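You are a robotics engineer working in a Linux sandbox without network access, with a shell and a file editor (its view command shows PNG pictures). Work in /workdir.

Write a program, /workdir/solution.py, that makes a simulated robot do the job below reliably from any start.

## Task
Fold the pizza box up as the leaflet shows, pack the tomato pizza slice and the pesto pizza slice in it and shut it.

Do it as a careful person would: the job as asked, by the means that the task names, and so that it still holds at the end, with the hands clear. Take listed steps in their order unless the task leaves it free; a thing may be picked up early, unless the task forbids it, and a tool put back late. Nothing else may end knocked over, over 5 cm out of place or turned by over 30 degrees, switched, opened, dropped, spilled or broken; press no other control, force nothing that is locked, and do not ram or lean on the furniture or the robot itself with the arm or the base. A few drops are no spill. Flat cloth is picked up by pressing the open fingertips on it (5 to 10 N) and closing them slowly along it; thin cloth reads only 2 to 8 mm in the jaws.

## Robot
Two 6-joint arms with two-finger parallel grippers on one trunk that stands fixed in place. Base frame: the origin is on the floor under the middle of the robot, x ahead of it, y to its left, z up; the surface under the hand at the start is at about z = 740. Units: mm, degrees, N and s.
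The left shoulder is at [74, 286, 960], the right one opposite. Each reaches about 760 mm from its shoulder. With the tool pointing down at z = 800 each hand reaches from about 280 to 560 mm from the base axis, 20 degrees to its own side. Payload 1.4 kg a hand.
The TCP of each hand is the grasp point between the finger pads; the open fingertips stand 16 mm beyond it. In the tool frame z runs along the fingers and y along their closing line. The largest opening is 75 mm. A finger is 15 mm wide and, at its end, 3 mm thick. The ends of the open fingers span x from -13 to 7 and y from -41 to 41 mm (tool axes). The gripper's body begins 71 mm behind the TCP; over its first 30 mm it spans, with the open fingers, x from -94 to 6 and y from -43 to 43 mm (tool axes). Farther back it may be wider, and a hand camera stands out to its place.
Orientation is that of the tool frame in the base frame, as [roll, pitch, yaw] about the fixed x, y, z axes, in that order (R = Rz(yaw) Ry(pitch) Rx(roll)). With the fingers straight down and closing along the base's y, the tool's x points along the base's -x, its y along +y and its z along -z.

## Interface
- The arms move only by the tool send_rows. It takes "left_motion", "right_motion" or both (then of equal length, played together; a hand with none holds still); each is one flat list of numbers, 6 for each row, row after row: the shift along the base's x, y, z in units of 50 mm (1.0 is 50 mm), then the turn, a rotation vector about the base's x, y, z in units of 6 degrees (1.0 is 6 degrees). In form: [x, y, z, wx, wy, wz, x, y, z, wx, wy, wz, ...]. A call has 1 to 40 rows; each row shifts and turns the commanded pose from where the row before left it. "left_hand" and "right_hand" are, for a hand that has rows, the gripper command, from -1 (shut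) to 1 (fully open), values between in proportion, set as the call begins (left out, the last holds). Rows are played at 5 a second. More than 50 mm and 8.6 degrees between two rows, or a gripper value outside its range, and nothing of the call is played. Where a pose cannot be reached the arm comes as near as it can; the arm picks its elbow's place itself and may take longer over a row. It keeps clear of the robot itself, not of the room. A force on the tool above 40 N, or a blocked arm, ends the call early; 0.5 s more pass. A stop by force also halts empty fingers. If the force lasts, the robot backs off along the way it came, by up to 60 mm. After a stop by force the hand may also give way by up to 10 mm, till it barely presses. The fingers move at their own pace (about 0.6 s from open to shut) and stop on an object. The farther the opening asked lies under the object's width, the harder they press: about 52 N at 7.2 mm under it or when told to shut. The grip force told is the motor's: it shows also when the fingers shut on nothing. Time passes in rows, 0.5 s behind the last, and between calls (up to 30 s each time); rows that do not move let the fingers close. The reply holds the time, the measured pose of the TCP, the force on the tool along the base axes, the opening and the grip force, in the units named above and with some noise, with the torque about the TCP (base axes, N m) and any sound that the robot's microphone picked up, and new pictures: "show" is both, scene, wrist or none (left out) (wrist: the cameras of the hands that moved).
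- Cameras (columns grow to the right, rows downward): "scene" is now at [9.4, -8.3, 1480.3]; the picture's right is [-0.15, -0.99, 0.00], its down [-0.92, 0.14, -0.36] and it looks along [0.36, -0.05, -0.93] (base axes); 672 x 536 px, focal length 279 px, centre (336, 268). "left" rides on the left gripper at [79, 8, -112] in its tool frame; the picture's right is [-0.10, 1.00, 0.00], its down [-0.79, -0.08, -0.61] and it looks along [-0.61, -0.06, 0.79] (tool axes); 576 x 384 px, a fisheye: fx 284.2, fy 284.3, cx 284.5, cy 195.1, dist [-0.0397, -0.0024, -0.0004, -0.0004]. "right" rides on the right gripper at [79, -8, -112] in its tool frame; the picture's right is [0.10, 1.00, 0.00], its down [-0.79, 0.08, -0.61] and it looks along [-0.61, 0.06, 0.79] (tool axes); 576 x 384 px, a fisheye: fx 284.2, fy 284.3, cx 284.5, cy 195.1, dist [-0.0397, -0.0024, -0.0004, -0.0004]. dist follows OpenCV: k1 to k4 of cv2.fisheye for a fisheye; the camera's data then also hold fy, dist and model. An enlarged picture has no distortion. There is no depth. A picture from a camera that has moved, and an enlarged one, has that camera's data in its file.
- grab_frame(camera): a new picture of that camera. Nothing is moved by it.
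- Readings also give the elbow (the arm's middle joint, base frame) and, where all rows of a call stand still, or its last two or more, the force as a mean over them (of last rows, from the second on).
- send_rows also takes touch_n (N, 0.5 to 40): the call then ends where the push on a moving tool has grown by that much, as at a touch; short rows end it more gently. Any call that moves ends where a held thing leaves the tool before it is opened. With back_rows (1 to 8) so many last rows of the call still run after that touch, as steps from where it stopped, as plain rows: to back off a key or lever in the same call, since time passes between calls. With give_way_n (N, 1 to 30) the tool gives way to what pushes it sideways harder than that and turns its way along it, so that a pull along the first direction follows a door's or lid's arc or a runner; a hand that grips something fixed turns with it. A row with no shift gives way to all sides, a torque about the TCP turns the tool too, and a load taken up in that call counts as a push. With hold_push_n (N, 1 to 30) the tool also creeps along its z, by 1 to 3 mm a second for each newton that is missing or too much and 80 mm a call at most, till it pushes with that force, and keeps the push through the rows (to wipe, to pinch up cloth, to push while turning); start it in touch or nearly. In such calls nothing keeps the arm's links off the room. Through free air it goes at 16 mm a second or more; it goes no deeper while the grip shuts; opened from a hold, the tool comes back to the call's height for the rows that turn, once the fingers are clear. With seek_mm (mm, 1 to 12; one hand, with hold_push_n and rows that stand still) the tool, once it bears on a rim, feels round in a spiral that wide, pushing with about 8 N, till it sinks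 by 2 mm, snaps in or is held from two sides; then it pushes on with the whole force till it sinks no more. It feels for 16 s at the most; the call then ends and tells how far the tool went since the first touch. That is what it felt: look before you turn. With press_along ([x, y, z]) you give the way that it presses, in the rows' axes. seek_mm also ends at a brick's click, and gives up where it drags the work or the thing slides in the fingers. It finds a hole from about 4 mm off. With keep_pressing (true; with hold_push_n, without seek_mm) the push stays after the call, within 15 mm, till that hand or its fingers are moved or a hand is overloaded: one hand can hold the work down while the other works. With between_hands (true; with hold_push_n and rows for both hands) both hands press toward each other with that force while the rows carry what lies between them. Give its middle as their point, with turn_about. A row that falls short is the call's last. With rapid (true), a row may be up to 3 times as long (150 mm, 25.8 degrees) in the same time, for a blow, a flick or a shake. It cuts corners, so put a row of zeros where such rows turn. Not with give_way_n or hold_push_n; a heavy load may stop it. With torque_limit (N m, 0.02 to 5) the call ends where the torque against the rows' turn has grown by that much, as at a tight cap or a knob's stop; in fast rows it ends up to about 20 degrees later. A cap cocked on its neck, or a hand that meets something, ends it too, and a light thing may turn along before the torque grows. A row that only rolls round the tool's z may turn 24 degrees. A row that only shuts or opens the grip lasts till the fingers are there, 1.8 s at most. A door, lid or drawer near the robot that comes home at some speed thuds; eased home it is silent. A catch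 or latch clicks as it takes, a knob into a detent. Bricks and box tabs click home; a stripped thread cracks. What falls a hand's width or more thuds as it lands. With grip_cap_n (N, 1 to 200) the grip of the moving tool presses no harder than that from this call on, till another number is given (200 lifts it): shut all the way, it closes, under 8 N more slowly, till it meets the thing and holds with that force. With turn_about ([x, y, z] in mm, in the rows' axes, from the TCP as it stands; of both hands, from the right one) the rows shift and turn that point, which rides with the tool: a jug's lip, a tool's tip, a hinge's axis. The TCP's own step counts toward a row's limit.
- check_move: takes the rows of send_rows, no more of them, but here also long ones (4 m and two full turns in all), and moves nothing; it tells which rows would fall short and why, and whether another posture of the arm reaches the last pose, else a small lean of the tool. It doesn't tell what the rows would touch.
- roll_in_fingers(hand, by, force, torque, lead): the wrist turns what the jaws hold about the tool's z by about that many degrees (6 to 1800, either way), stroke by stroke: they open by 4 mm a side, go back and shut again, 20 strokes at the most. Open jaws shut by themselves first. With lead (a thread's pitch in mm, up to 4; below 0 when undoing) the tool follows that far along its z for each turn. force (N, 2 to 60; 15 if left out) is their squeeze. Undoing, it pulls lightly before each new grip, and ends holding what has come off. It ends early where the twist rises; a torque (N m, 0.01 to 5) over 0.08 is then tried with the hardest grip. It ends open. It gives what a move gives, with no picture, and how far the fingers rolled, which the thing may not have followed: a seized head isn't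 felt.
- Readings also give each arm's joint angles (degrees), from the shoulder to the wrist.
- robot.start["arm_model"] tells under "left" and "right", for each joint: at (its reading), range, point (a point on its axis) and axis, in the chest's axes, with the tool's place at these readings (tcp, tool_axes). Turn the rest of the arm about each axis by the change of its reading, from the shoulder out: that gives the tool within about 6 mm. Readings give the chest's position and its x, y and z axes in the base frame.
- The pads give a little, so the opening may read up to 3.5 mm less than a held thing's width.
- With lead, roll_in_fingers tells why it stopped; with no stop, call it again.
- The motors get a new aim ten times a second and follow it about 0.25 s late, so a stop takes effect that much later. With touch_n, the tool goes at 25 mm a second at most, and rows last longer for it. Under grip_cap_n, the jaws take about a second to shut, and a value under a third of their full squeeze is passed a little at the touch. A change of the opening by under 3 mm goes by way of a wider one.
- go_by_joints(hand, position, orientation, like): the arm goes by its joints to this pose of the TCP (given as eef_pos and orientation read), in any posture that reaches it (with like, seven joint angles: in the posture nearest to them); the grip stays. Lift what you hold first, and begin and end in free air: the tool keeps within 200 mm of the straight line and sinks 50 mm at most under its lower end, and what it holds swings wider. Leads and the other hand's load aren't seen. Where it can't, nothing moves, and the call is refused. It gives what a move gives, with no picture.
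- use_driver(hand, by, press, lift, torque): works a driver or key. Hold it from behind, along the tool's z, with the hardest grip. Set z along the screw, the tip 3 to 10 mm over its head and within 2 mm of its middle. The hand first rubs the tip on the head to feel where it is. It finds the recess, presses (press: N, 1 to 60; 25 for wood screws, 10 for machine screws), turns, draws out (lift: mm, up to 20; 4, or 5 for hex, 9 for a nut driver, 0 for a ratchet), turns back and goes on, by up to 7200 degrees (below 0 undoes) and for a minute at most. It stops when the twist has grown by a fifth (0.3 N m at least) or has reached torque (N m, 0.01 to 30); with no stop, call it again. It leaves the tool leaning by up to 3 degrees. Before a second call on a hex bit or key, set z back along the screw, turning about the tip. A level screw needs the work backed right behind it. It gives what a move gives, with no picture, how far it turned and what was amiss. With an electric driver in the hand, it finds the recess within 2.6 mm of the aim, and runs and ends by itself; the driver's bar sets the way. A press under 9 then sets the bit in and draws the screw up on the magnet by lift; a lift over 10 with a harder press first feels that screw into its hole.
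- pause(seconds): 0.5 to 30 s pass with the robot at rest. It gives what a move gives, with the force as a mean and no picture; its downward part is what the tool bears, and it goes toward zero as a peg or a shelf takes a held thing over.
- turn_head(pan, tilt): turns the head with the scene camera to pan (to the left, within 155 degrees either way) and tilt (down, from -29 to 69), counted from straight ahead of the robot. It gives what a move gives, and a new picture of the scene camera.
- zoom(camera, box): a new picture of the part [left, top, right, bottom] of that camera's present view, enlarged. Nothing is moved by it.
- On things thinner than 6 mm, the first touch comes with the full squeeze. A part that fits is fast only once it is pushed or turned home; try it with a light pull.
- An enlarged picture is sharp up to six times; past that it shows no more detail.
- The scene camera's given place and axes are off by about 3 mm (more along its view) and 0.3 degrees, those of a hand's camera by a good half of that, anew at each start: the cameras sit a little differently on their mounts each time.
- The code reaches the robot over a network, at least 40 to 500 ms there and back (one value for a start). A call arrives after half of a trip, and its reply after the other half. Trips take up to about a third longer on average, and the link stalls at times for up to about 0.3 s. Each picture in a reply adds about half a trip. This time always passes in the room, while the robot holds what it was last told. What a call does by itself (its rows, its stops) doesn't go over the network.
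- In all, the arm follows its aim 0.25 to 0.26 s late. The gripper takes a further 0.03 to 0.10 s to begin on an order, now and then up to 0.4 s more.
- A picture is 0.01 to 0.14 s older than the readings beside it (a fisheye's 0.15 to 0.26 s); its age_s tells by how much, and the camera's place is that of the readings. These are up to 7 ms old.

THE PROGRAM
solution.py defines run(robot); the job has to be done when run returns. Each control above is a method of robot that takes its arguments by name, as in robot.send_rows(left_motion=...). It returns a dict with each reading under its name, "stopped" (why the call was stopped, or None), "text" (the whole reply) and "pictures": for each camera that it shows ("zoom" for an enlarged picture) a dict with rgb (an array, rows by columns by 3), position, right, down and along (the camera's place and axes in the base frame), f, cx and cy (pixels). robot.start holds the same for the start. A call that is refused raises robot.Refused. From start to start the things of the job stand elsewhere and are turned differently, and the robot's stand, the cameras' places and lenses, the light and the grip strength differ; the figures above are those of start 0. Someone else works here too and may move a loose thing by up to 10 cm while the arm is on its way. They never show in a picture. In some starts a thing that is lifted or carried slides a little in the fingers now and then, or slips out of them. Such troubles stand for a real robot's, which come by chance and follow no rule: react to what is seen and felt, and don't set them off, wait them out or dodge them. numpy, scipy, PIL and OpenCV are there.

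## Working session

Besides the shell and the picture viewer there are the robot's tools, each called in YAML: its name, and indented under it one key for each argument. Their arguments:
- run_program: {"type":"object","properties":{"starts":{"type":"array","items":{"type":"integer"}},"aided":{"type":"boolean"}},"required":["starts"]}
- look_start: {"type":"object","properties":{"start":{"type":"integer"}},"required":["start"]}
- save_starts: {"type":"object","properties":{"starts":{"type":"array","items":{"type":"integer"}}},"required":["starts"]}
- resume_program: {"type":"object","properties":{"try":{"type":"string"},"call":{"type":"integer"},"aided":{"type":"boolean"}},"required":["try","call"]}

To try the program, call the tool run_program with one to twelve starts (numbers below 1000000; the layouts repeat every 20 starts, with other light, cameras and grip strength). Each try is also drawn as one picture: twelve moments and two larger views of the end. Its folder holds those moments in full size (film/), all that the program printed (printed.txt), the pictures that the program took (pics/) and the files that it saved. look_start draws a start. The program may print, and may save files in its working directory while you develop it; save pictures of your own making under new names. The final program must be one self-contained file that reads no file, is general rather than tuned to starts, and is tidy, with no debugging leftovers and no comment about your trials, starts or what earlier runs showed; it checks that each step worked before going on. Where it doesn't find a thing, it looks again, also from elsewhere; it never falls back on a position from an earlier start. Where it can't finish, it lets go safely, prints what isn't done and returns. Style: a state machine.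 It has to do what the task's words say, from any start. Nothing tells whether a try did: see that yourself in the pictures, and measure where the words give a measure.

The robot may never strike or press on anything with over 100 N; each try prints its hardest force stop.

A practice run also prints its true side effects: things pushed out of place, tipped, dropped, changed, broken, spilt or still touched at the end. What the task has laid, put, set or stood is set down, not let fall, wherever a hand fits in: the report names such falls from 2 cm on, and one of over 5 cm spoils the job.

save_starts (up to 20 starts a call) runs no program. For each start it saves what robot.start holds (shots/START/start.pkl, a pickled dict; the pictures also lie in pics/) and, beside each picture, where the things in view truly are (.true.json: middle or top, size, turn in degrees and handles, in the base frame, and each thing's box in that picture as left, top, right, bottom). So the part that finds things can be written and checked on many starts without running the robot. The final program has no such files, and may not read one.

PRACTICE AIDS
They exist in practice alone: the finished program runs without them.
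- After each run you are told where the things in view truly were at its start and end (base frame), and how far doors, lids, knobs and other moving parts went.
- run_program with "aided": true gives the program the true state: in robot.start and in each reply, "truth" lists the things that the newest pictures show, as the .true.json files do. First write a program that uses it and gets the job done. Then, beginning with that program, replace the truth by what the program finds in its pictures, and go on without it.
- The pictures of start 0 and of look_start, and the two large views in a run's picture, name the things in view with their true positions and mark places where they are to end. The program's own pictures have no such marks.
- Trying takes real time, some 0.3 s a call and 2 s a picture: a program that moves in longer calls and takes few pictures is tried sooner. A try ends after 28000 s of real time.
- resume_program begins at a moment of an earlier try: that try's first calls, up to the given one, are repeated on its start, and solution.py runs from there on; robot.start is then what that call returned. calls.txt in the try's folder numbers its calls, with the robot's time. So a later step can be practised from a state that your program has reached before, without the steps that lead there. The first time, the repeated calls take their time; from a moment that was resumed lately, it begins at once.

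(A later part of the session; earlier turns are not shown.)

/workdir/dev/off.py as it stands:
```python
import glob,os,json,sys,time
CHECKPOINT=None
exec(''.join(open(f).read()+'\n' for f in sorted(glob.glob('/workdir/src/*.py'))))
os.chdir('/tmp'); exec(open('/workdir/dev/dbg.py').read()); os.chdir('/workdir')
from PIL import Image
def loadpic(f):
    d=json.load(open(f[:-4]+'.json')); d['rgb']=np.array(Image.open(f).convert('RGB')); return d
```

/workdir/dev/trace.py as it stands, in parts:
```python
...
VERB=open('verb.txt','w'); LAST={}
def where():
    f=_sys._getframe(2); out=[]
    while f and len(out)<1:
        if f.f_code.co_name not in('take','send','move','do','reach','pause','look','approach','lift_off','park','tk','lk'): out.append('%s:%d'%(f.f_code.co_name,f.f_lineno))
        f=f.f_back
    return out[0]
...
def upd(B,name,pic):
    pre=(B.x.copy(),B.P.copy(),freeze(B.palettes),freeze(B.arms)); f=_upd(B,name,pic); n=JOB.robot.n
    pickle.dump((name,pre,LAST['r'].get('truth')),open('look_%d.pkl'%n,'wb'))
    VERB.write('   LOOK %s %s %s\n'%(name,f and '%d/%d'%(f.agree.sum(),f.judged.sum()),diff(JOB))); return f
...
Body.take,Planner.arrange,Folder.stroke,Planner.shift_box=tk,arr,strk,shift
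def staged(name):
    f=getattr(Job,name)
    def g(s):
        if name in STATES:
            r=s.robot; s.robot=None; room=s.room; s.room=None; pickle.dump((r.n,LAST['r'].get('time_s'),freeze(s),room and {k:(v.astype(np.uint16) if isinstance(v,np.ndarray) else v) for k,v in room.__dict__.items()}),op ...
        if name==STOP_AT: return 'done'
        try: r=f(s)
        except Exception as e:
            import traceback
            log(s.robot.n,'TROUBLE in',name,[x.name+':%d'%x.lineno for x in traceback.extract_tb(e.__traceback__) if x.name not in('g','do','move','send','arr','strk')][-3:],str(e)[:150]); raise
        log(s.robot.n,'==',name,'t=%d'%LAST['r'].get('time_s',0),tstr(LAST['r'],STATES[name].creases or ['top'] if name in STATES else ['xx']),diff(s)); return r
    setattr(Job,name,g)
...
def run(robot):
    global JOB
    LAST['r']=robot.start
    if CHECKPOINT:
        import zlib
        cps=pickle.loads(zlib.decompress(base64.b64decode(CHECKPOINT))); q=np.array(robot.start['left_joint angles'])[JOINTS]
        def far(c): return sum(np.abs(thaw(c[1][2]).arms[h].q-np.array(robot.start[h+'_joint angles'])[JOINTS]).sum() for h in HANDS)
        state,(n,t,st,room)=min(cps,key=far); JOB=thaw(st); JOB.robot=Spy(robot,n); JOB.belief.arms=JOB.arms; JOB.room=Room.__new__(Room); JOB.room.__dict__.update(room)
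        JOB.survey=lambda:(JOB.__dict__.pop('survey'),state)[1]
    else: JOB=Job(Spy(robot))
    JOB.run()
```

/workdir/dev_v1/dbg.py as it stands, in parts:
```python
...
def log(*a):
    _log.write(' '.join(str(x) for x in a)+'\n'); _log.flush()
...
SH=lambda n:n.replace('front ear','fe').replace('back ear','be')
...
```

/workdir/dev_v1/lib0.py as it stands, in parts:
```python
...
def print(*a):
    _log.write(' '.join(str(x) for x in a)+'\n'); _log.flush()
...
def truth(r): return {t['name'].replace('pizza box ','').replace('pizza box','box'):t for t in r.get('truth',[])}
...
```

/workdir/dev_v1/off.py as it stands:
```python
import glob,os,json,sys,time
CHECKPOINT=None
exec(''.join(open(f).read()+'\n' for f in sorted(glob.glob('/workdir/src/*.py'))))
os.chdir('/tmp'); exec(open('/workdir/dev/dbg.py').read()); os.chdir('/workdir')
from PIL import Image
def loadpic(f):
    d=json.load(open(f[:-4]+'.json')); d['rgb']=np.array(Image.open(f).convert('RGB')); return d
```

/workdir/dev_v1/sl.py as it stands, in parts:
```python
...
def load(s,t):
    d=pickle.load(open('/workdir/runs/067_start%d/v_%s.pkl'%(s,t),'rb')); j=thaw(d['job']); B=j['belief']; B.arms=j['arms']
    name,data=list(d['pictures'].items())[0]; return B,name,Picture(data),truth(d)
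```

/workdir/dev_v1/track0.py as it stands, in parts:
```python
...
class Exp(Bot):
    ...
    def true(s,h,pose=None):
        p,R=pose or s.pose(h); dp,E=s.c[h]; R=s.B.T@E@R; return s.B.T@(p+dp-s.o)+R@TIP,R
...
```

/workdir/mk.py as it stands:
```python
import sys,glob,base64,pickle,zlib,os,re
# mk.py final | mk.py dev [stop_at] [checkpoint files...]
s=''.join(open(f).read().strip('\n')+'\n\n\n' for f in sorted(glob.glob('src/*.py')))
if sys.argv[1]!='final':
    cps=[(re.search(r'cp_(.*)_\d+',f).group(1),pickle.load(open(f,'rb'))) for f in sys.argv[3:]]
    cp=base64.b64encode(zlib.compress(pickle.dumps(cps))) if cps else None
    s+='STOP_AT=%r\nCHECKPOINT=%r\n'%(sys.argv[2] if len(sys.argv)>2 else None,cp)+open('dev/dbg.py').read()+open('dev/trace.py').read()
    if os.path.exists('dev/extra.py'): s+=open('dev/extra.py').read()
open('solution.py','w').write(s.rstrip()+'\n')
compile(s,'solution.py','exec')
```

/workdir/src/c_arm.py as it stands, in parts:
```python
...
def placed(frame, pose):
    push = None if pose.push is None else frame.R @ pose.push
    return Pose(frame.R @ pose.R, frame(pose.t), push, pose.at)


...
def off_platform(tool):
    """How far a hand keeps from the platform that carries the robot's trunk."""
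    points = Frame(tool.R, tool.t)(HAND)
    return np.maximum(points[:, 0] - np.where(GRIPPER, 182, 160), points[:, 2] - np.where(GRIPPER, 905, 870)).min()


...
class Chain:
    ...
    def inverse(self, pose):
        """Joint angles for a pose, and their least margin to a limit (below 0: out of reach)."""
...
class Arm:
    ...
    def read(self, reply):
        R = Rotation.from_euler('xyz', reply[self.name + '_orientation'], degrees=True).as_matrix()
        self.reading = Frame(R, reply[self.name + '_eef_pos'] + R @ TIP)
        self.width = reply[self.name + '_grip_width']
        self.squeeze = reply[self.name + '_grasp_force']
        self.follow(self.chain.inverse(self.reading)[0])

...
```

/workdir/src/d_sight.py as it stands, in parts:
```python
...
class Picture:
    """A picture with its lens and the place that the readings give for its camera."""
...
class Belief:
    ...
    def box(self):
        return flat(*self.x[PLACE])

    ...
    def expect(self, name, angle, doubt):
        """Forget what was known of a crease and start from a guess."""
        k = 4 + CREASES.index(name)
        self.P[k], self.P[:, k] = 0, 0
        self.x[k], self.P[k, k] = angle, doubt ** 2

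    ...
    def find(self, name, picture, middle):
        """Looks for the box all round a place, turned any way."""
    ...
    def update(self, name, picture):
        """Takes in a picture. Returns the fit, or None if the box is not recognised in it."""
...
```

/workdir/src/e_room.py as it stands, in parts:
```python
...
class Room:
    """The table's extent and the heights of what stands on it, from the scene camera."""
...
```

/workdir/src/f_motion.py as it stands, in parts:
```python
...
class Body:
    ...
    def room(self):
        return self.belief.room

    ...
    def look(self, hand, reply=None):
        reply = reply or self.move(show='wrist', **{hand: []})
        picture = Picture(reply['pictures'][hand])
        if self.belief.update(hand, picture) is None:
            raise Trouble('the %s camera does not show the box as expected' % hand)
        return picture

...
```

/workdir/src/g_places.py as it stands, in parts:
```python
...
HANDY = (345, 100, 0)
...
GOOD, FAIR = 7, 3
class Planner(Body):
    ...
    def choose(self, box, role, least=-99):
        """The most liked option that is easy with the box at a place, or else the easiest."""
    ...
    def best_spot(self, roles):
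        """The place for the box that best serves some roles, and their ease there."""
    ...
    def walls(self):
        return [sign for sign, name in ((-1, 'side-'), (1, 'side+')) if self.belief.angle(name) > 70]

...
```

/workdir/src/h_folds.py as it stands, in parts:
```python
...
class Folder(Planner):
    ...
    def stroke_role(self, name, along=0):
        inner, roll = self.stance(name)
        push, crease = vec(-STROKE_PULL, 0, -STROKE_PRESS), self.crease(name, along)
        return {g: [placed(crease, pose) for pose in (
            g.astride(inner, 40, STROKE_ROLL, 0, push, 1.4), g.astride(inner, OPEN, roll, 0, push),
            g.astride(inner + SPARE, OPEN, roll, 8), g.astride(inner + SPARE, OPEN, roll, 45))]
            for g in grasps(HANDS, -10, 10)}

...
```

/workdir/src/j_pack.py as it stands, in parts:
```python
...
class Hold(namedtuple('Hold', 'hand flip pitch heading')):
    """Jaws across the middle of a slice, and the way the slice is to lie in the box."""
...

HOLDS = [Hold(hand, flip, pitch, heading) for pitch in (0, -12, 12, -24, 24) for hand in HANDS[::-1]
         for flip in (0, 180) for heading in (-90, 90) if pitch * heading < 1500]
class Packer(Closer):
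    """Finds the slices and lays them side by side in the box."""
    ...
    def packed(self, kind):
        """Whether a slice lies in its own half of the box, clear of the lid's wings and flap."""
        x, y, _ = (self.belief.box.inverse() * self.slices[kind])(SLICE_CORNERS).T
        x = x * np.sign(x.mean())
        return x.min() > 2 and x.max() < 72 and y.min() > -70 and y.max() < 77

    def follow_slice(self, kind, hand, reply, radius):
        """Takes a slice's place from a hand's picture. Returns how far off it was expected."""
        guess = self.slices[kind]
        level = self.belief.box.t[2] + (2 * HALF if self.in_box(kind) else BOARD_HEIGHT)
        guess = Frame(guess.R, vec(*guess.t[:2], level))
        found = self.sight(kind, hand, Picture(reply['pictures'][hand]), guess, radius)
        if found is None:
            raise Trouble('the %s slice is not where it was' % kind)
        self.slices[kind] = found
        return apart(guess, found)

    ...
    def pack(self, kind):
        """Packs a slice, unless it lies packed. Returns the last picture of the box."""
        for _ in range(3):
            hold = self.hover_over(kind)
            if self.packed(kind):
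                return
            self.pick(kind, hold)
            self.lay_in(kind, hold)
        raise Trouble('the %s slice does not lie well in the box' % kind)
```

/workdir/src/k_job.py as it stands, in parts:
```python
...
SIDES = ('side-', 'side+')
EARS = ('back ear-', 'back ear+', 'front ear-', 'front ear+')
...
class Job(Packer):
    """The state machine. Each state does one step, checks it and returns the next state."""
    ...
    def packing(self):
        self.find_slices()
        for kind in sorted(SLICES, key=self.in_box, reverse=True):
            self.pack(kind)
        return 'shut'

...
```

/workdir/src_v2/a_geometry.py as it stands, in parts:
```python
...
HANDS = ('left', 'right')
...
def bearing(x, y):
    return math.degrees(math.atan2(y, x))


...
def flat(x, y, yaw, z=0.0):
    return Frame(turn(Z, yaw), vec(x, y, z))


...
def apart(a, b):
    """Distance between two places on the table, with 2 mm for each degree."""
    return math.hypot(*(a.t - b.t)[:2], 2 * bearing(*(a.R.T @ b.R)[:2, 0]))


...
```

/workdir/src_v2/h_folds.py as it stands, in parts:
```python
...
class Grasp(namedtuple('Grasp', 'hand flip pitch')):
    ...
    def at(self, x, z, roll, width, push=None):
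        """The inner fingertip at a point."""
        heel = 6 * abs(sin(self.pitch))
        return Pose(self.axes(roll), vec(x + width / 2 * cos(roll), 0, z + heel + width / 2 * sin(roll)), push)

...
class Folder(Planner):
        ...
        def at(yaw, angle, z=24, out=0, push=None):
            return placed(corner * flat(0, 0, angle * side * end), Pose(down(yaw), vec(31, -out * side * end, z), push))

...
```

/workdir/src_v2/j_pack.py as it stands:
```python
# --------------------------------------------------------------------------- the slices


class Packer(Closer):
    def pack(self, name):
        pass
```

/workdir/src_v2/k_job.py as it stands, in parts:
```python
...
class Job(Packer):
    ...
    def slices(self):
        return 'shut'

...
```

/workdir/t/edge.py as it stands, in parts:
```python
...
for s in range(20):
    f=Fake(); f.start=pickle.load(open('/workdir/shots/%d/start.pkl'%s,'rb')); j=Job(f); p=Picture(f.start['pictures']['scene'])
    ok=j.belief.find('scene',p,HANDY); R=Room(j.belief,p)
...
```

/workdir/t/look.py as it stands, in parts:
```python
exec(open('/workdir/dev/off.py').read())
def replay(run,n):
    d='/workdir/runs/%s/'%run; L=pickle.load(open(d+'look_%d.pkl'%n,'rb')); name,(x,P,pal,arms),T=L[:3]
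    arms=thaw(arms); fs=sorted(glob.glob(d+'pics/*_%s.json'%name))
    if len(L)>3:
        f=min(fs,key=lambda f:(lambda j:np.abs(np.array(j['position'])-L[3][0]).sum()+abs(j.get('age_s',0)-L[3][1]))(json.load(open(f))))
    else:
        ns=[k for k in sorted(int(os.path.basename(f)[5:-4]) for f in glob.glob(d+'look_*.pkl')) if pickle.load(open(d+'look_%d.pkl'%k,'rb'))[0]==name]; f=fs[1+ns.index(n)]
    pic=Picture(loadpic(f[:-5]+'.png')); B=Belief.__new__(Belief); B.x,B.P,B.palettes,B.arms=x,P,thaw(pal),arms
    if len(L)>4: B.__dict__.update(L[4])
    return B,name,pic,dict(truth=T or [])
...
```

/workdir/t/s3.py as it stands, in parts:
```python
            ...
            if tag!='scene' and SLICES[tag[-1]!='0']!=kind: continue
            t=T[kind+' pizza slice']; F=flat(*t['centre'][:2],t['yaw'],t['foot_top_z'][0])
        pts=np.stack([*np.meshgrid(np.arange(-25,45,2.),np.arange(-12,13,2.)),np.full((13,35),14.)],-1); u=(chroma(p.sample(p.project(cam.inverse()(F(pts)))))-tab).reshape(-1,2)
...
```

```bash
cd /workdir; python3 - <<'E'
def sub(f,*pairs):
    s=open(f).read()
    for a,b in zip(pairs[::2],pairs[1::2]):
        assert s.count(a)==1,(f,s.count(a),a)
        s=s.replace(a,b)
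    open(f,'w').write(s)
sub('src/j_pack.py','''"""Packs a slice, unless it lies packed. Returns the last picture of the box."""
        for _ in range(3):''','''"""Looks at a slice and packs it, until it is seen to lie packed."""
        for _ in range(4):''')
sub('src/k_job.py',"""        for kind in sorted(SLICES, key=self.in_box, reverse=True):
""","""        first, second = sorted(SLICES, key=self.in_box, reverse=True)
        for kind in (first, second, first):
""")
sub('dev/trace.py',
"pickle.dump((name,pre,LAST['r'].get('truth')),open('look_%d.pkl'%n,'wb'))",
"pickle.dump((name,pre,LAST['r'].get('truth'),(pic.data['position'],pic.data.get('age_s',0)),dict(finished=set(B.finished))),open('look_%d.pkl'%n,'wb'))",
"room=s.room; s.room=None;","room=s.room; s.belief.room=None;",
"s.robot=r; s.room=room","s.robot=r; s.belief.room=room",
"JOB.room=Room.__new__(Room);","JOB.belief.room=Room.__new__(Room);",
"def staged(name):","""_sight,_pick,_lay=Packer.sight,Packer.pick,Packer.lay_in
def tsl(kind,inbox=False):
    T=truth(LAST['r']); t=T.get(kind+' pizza slice'); b=T.get('box')
    if not t: return ''
    F=flat(*t['centre'][:2],t['yaw'],t['foot_top_z'][0])
    if inbox and b: F=flat(*b['centre'][:2],b['yaw'],740).inverse()*F
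    return 'true%s yaw %d tilt %d'%(F.t.round().astype(int),bearing(*F.R[:2,0]),t['tilt'])
def sight(s,kind,name,*a,**k):
    f=_sight(s,kind,name,*a,**k); VERB.write('   SIGHT %s %s %s %s\\n'%(kind,name,f and '%s yaw %d'%(f.t.round().astype(int),bearing(*f.R[:2,0])),tsl(kind))); return f
def lay(s,kind,hold):
    _lay(s,kind,hold); log(s.robot.n,'laid',kind,tuple(hold),tsl(kind,True))
Packer.sight,Packer.lay_in=sight,lay
def staged(name):""")
sub('t/look.py',"    if len(L)>4: B.__dict__.update(L[4])","""    B.finished=set(); B.room=None
    if len(L)>4: B.__dict__.update(L[4])
    cps=[f for f in glob.glob(d+'cp_*.pkl') if int(f.split('_')[-1][:-4])<=n]
    if cps:
        B.room=Room.__new__(Room); B.room.__dict__.update(pickle.load(open(max(cps,key=lambda f:int(f.split('_')[-1][:-4])),'rb'))[3])""")
E
cat > t/plan.py <<'E'
exec(open('/workdir/dev/off.py').read())
class Stop(Exception): pass
class Fake:
    Refused=Stop
for s in map(int,sys.argv[1:]):
    f=Fake(); f.start=pickle.load(open('/workdir/shots/%d/start.pkl'%s,'rb')); fn='/workdir/runs/067_start%d/v_scene.pkl'%s
    j=Job(f); p=Picture((pickle.load(open(fn,'rb')) if os.path.exists(fn) else f.start)['pictures']['scene']); j.belief.find('scene',p,HANDY); j.belief.room=Room(j.belief,p); B=j.belief; out=[]
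    if not os.path.exists(fn): j.room.heights[:70]=np.where(j.room.heights[:70]>45,0,j.room.heights[:70]); j.room.heights[:70,110:]=0
    def arrange(*roles,**k):
        t=time.time(); e=min(j.choose(B.box,r)[0] for r in roles); spot=B.box
        if j.walls() and not(k.get('leeway',0)>99 and e>=FAIR) or e<FAIR: e,spot=j.best_spot(roles)
        o=[j.choose(spot,r)[1] for r in roles]; same=apart(spot,B.box)<1
        out.append('%s:%d%s%s%s'%(tag,e,'' if same else '(%d,%d,%d)'%(*spot.t[:2],round(bearing(*spot.R[:2,0]))),''.join(x[0][0] if x else '-' for x in o)+(str(o[0][2]) if tag in SLICES and o[0] else ''),' %ds'%(time.time()-t) if time.time()-t>3 else '')); B.x[:3]=*spot.t[:2],bearing(*spot.R[:2,0]); raise Stop
    j.arrange=arrange
    def go(t,fn,*a,**after):
        global tag; tag=t
        try: fn(*a)
        except Stop: pass
        except Trouble as e: out.append('%s:%s'%(t,e))
    for n in sorted(SIDES, key=lambda side: -j.choose(B.box, j.stroke_role(side))[0]): go(n[0]+n[-1],j.stroke,n,148,0,0); B.expect(n,89,1)
    for n in EARS: B.expect(n,-18,1)
    for n in EARS: go(SH(n),j.fold_ear,n); B.expect(n,88,1)
    go('top',j.stroke,'top',None,0,0); go('front',j.roll_front)
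    for n in('front','top','inner'): B.expect(n,90,1)
    go('tabs',j.press_front)
    for n in('wing-','wing+','flap'): go(n[0]+n[-1],j.stroke,n,148,0,0); B.expect(n,60 if n=='flap' else 95,1)
    go('back',j.raise_back); B.expect('back',37,1)
    T={t['name']:t for fj in glob.glob('/workdir/shots/%d/pics/*.true.json'%s) for t in (lambda d:d if isinstance(d,list) else list(d.values())[0])(json.load(open(fj)))}
    try:
        j.slices={k:flat(*T[k+' pizza slice']['centre'][:2],T[k+' pizza slice']['yaw'],752) for k in SLICES}
        for k in SLICES: go(k,j.choose_hold,k); j.slices[k]=B.box*flat(36,2,90,3)
    except KeyError: pass
    go('shut',j.lower_lid)
    print(s,' '.join(out).replace('(345,100,0)','.'),flush=True)
E
cd t; (python3 plan.py 0 1 2 3 4 5 6 7 8 9 > /tmp/p1 2>&1 &  python3 plan.py 10 11 12 13 14 15 16 17 18 19 > /tmp/p2 2>&1; wait); cat /tmp/p1 /tmp/p2
```

```text
Traceback (most recent call last):
  File "/workdir/t/plan.py", line 28, in <module>
    T={t['name']:t for fj in glob.glob('/workdir/shots/%d/pics/*.true.json'%s) for t in (lambda d:d if isinstance(d,list) else list(d.values())[0])(json.load(open(fj)))}
                                                                                        ~~~~~~~~~~~~~~~~~~~~~~~~~~~~~~~~~~~~~~~~~~~~~~~~~~~~~~~~~~~^^^^^^^^^^^^^^^^^^^^^
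TypeError: 'float' object is not iterable
Traceback (most recent call last):
  File "/workdir/t/plan.py", line 28, in <module>
    T={t['name']:t for fj in glob.glob('/workdir/shots/%d/pics/*.true.json'%s) for t in (lambda d:d if isinstance(d,list) else list(d.values())[0])(json.load(open(fj)))}
                                                                                        ~~~~~~~~~~~~~~~~~~~~~~~~~~~~~~~~~~~~~~~~~~~~~~~~~~~~~~~~~~~^^^^^^^^^^^^^^^^^^^^^
TypeError: 'float' object is not iterable
```

```bash
cd /workdir/t; python3 -c "
import json;d=json.load(open('/workdir/shots/3/pics/000_scene.true.json'));print({k:type(v) for k,v in d.items()})"; sed -i 's/else list(d.values())\[0\])/else [v for v in d.values() if isinstance(v,list)][-1])/' plan.py; (python3 plan.py 0 1 2 3 4 5 6 7 8 9 > /tmp/p1 2>&1 &  python3 plan.py 10 11 12 13 14 15 16 17 18 19 > /tmp/p2 2>&1; wait); cat /tmp/p1 /tmp/p2
```

```text
{'time_s': <class 'float'>, 'things': <class 'list'>}
0 s+:7l s-:7.l be-:7(345,100,-10)l be+:7.l fe-:7(360,100,0)l fe+:7.r top:7l front:7lr tabs:7r w-:7l w+:7l fp:7l back:7rl tomato:7r24 pesto:7r12 shut:7rl
1 s-:7l s+:7(390,140,0)l be-:7(390,120,-10)l be+:7l fe-:7l fe+:7(390,100,-40)l top:7(390,120,-10)l front:7lr tabs:7(390,100,0)r w-:7l w+:7l fp:7l back:7rl tomato:7r24 pesto:7r12 shut:7rl
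2 s-:7l s+:7(345,160,0)l be-:7(360,160,0)l be+:7(345,160,0)l fe-:7(360,160,0)l fe+:6(300,160,0)r top:7(345,160,0)l front:7(345,160,10)lr tabs:7.r w-:7l w+:7l fp:7l back:7rl tomato:7l12 pesto:7(345,80,0)r0 shut:7(345,100,10)rl
3 s-:7l s+:7.l be-:7(345,100,-10)l be+:7.l fe-:7(360,100,0)l fe+:7.r top:7l front:7lr tabs:7r w-:7l w+:7l fp:7l back:7rl tomato:7r-24 pesto:7r-12 shut:7rl
4 s-:7l s+:7(345,160,0)l be-:7(360,160,0)l be+:7(345,160,0)l fe-:7(360,160,0)l fe+:6(300,160,0)r top:7(315,160,20)l front:7(345,180,20)lr tabs:7.r w-:7l w+:7l fp:7l back:7rl tomato:7l0 pesto:7r12 shut:7(345,140,0)rl
5 s-:7l s+:7(330,140,-20)l be-:7l be+:7l fe-:7(315,160,10)l fe+:7(330,140,-40)l top:7(330,140,-20)l front:7(345,180,-10)lr tabs:7.r w-:7l w+:7l fp:7l back:7rl tomato:7r-24 pesto:7r-12 shut:7(345,120,0)rl
6 s-:7l s+:7.l be-:7(345,100,-10)l be+:7.l fe-:7(360,100,0)l fe+:7.r top:7l front:7lr tabs:7r w-:7l w+:7l fp:7l back:7rl tomato:7r24 pesto:7r12 shut:7rl
7 s+:7r s-:7.l be-:7(330,100,-10)l be+:7(330,100,0)l fe-:7(360,100,0)l fe+:7(330,100,0)r top:7.l front:7lr tabs:7r w-:7l w+:7l fp:7l back:7rl tomato:5r-12 pesto:4r0 shut:7rl
8 s+:7l s-:7(345,100,-10)r be-:7l be+:7l fe-:7(330,140,10)l fe+:7(345,100,-10)r top:7l front:7lr tabs:7.r w-:7l w+:7l fp:7l back:7rl tomato:7r24 pesto:7r12 shut:7rl
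9 s+:7l s-:7(345,140,0)l be-:7(360,140,0)l be+:7(345,140,0)l fe-:7(360,140,0)l fe+:7(315,140,0)r top:7(345,140,0)l front:7(345,140,10)lr tabs:7.r w-:7l w+:7l fp:7l back:7rl tomato:7l0 pesto:7r12 shut:7(360,100,0)rl
10 s+:7l s-:7.l be-:7(345,100,-10)l be+:7.l fe-:7(360,100,0)l fe+:7.r top:7l front:7lr tabs:7r w-:7l w+:7l fp:7l back:7rl tomato:7r-24 pesto:7r-12 shut:7rl
11 s+:7l s-:7.l be-:7(330,100,-10)l be+:7(345,100,10)l fe-:7(360,100,0)l fe+:7.r top:7l front:7lr tabs:7r w-:7l w+:7l fp:7l back:7rl tomato:7r-24 pesto:7r-12 shut:7rl
12 s-:7l s+:7.l be-:7(345,100,-10)l be+:7.l fe-:7(360,100,0)l fe+:7.r top:7l front:7lr tabs:7r w-:7l w+:7l fp:7l back:7rl tomato:7r24 pesto:7r24 shut:7rl
13 s-:7l s+:7.l be-:7(345,100,-10)l be+:7.l fe-:7(360,100,0)l fe+:7.r top:7l front:7lr tabs:7r w-:7l w+:7l fp:7l back:7rl tomato:7r24 pesto:7r-12 shut:7rl
14 s-:7l s+:7.l be-:7(345,100,-10)l be+:7.l fe-:7(360,100,0)l fe+:7.r top:7l front:7lr tabs:7r w-:7l w+:7l fp:7l back:7rl tomato:the tomato slice is out of reach pesto:7r-24 shut:7rl
15 s-:7l s+:7(330,100,0)l be-:6(345,80,-10)l be+:7(330,100,0)l fe-:7(330,140,10)l fe+:7(330,80,-10)r top:7.l front:7lr tabs:7r w-:7l w+:7l fp:7l back:7rl tomato:the tomato slice is out of reach pesto:7r-12 shut:7rl
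16 s-:7l s+:7.l be-:7(345,100,-10)l be+:7.l fe-:7(360,120,0)l fe+:7.r top:7l front:7lr tabs:7r w-:7l w+:7l fp:7l back:7rl tomato:7r-24 pesto:7r-12 shut:7rl
17 s-:7l s+:7.l be-:7(345,100,-10)l be+:7.l fe-:7(360,100,0)l fe+:7.r top:7l front:7(345,120,0)lr tabs:7.r w-:7l w+:7l fp:7l back:7rl tomato:7r-24 pesto:7r-12 shut:7rl
18 s-:7l s+:7(390,100,0)l be-:7(390,100,-10)l be+:7(390,100,0)l fe-:7l fe+:7(390,80,-10)r top:7(390,80,0)r front:7(390,100,0)lr tabs:7r w-:7l w+:7l fp:7l back:7rl tomato:7r-24 pesto:7r-12 shut:7rl
19 s-:7l s+:7.l be-:7(345,100,-10)l be+:7.l fe-:7(360,100,0)l fe+:7.r top:7l front:7lr tabs:7r w-:7l w+:7l fp:7l back:7rl tomato:7r24 pesto:7r12 shut:7rl
```

```bash
cd /workdir/t; cat > s4.py <<'E'
exec(open('/workdir/dev/off.py').read())
class Fake: Refused=Exception
for s in (14,15,12,7):
    f=Fake(); f.start=pickle.load(open('/workdir/shots/%d/start.pkl'%s,'rb')); j=Job(f)
    T={t['name']:t for t in json.load(open('/workdir/shots/%d/pics/000_scene.true.json'%s))['things']}
    for k in SLICES:
      t=T[k+' pizza slice']; F=flat(*t['centre'][:2],t['yaw'],752); print(s,k,F.t,t['yaw'])
      for hand in HANDS:
        for flip in(0,180):
            print('  ',hand,flip,[(p,[int(min(j.arms[hand].chain.inverse(q)[1],off_platform(q))) for h in(2,70) for q in[placed(F,Hold(hand,flip,p,0).at(h))]]) for p in(-45,-36,-24,0,24,36,45)]) if k=='tomato' or s==7 else 0
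E
python3 s4.py
```

```text
14 tomato [ 617. -100.  752.] 61.0
   left 0 [(-45, [-105, -109]), (-36, [-98, -103]), (-24, [-90, -95]), (0, [-81, -86]), (24, [-81, -84]), (36, [-84, -85]), (45, [-87, -88])]
   left 180 [(-45, [-121, -121]), (-36, [-112, -114]), (-24, [-102, -105]), (0, [-88, -93]), (24, [-80, -86]), (36, [-80, -85]), (45, [-81, -85])]
   right 0 [(-45, [21, 18]), (-36, [10, 6]), (-24, [-6, -12]), (0, [-47, -53]), (24, [-94, -97]), (36, [-117, -118]), (45, [-133, -133])]
   right 180 [(-45, [-17, -17]), (-36, [-15, -15]), (-24, [-14, -14]), (0, [-17, -19]), (24, [-57, -62]), (36, [-80, -85]), (45, [-99, -102])]
14 pesto [532. -48. 752.] 54.0
15 tomato [589. -79. 752.] 75.0
   left 0 [(-45, [-106, -110]), (-36, [-94, -98]), (-24, [-79, -84]), (0, [-55, -61]), (24, [-42, -45]), (36, [-38, -40]), (45, [-37, -37])]
   left 180 [(-45, [-130, -129]), (-36, [-117, -118]), (-24, [-101, -104]), (0, [-73, -78]), (24, [-52, -57]), (36, [-44, -48]), (45, [-39, -43])]
   right 0 [(-45, [19, 15]), (-36, [10, 5]), (-24, [-2, -8]), (0, [-35, -40]), (24, [-73, -76]), (36, [-93, -94]), (45, [-107, -107])]
   right 180 [(-45, [-2, -2]), (-36, [-1, -1]), (-24, [-1, -1]), (0, [-8, -13]), (24, [-42, -47]), (36, [-62, -66]), (45, [-78, -81])]
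15 pesto [494. -47. 752.] 68.0
12 tomato [ 512. -158.  752.] -128.0
   left 0 [(-45, [-56, -60]), (-36, [-55, -60]), (-24, [-56, -61]), (0, [-62, -68]), (24, [-77, -80]), (36, [-87, -88]), (45, [-95, -95])]
   left 180 [(-45, [-63, -63]), (-36, [-59, -61]), (-24, [-56, -59]), (0, [-56, -61]), (24, [-65, -70]), (36, [-72, -77]), (45, [-80, -84])]
   right 0 [(-45, [-40, -41]), (-36, [-36, -36]), (-24, [-32, -32]), (0, [-24, -24]), (24, [-20, -20]), (36, [-21, -21]), (45, [-22, -22])]
   right 180 [(-45, [-71, -70]), (-36, [-56, -57]), (-24, [-35, -38]), (0, [6, 1]), (24, [42, 37]), (36, [57, 52]), (45, [59, 59])]
12 pesto [ 587. -223.  752.] -135.0
7 tomato [ 309. -332.  752.] 17.0
   left 0 [(-45, [-81, -86]), (-36, [-79, -84]), (-24, [-78, -83]), (0, [-82, -87]), (24, [-94, -97]), (36, [-102, -104]), (45, [-110, -110])]
   left 180 [(-45, [-90, -90]), (-36, [-85, -87]), (-24, [-81, -84]), (0, [-78, -83]), (24, [-84, -89]), (36, [-90, -95]), (45, [-97, -101])]
   right 0 [(-45, [-25, -4]), (-36, [-18, 3]), (-24, [-1, 18]), (0, [45, 45]), (24, [32, 21]), (36, [18, 8]), (45, [8, 0])]
   right 180 [(-45, [-43, -31]), (-36, [-26, -26]), (-24, [-21, -21]), (0, [-32, -32]), (24, [-42, -42]), (36, [-46, -46]), (45, [-49, -49])]
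7 pesto [ 286. -235.  752.] 10.0
   left 0 [(-45, [-51, -24]), (-36, [-43, -21]), (-24, [-19, -25]), (0, [-31, -36]), (24, [-49, -52]), (36, [-61, -62]), (45, [-70, -70])]
   left 180 [(-45, [-53, -53]), (-36, [-49, -40]), (-24, [-37, -25]), (0, [-21, -26]), (24, [-34, -39]), (36, [-44, -49]), (45, [-53, -57])]
   right 0 [(-45, [-51, -24]), (-36, [-43, -9]), (-24, [-15, 18]), (0, [25, 45]), (24, [33, 21]), (36, [19, 9]), (45, [8, 0])]
   right 180 [(-45, [-62, -53]), (-36, [-49, -49]), (-24, [-50, -50]), (0, [-54, -54]), (24, [-57, -57]), (36, [-58, -58]), (45, [-58, -58])]
```

```bash
cd /workdir; sed -i 's/for pitch in (0, -12, 12, -24, 24) for hand/for pitch in (0, -12, 12, -24, 24, -36, 36) for hand/' src/j_pack.py; cd t; python3 plan.py 14 15 | grep -o 'back:.*'; cd ..; python3 mk.py dev -
```

```text
back:7rl tomato:7r-36 pesto:7r-24 shut:7rl
back:7rl tomato:7r-36 pesto:7r-12 shut:7rl
```

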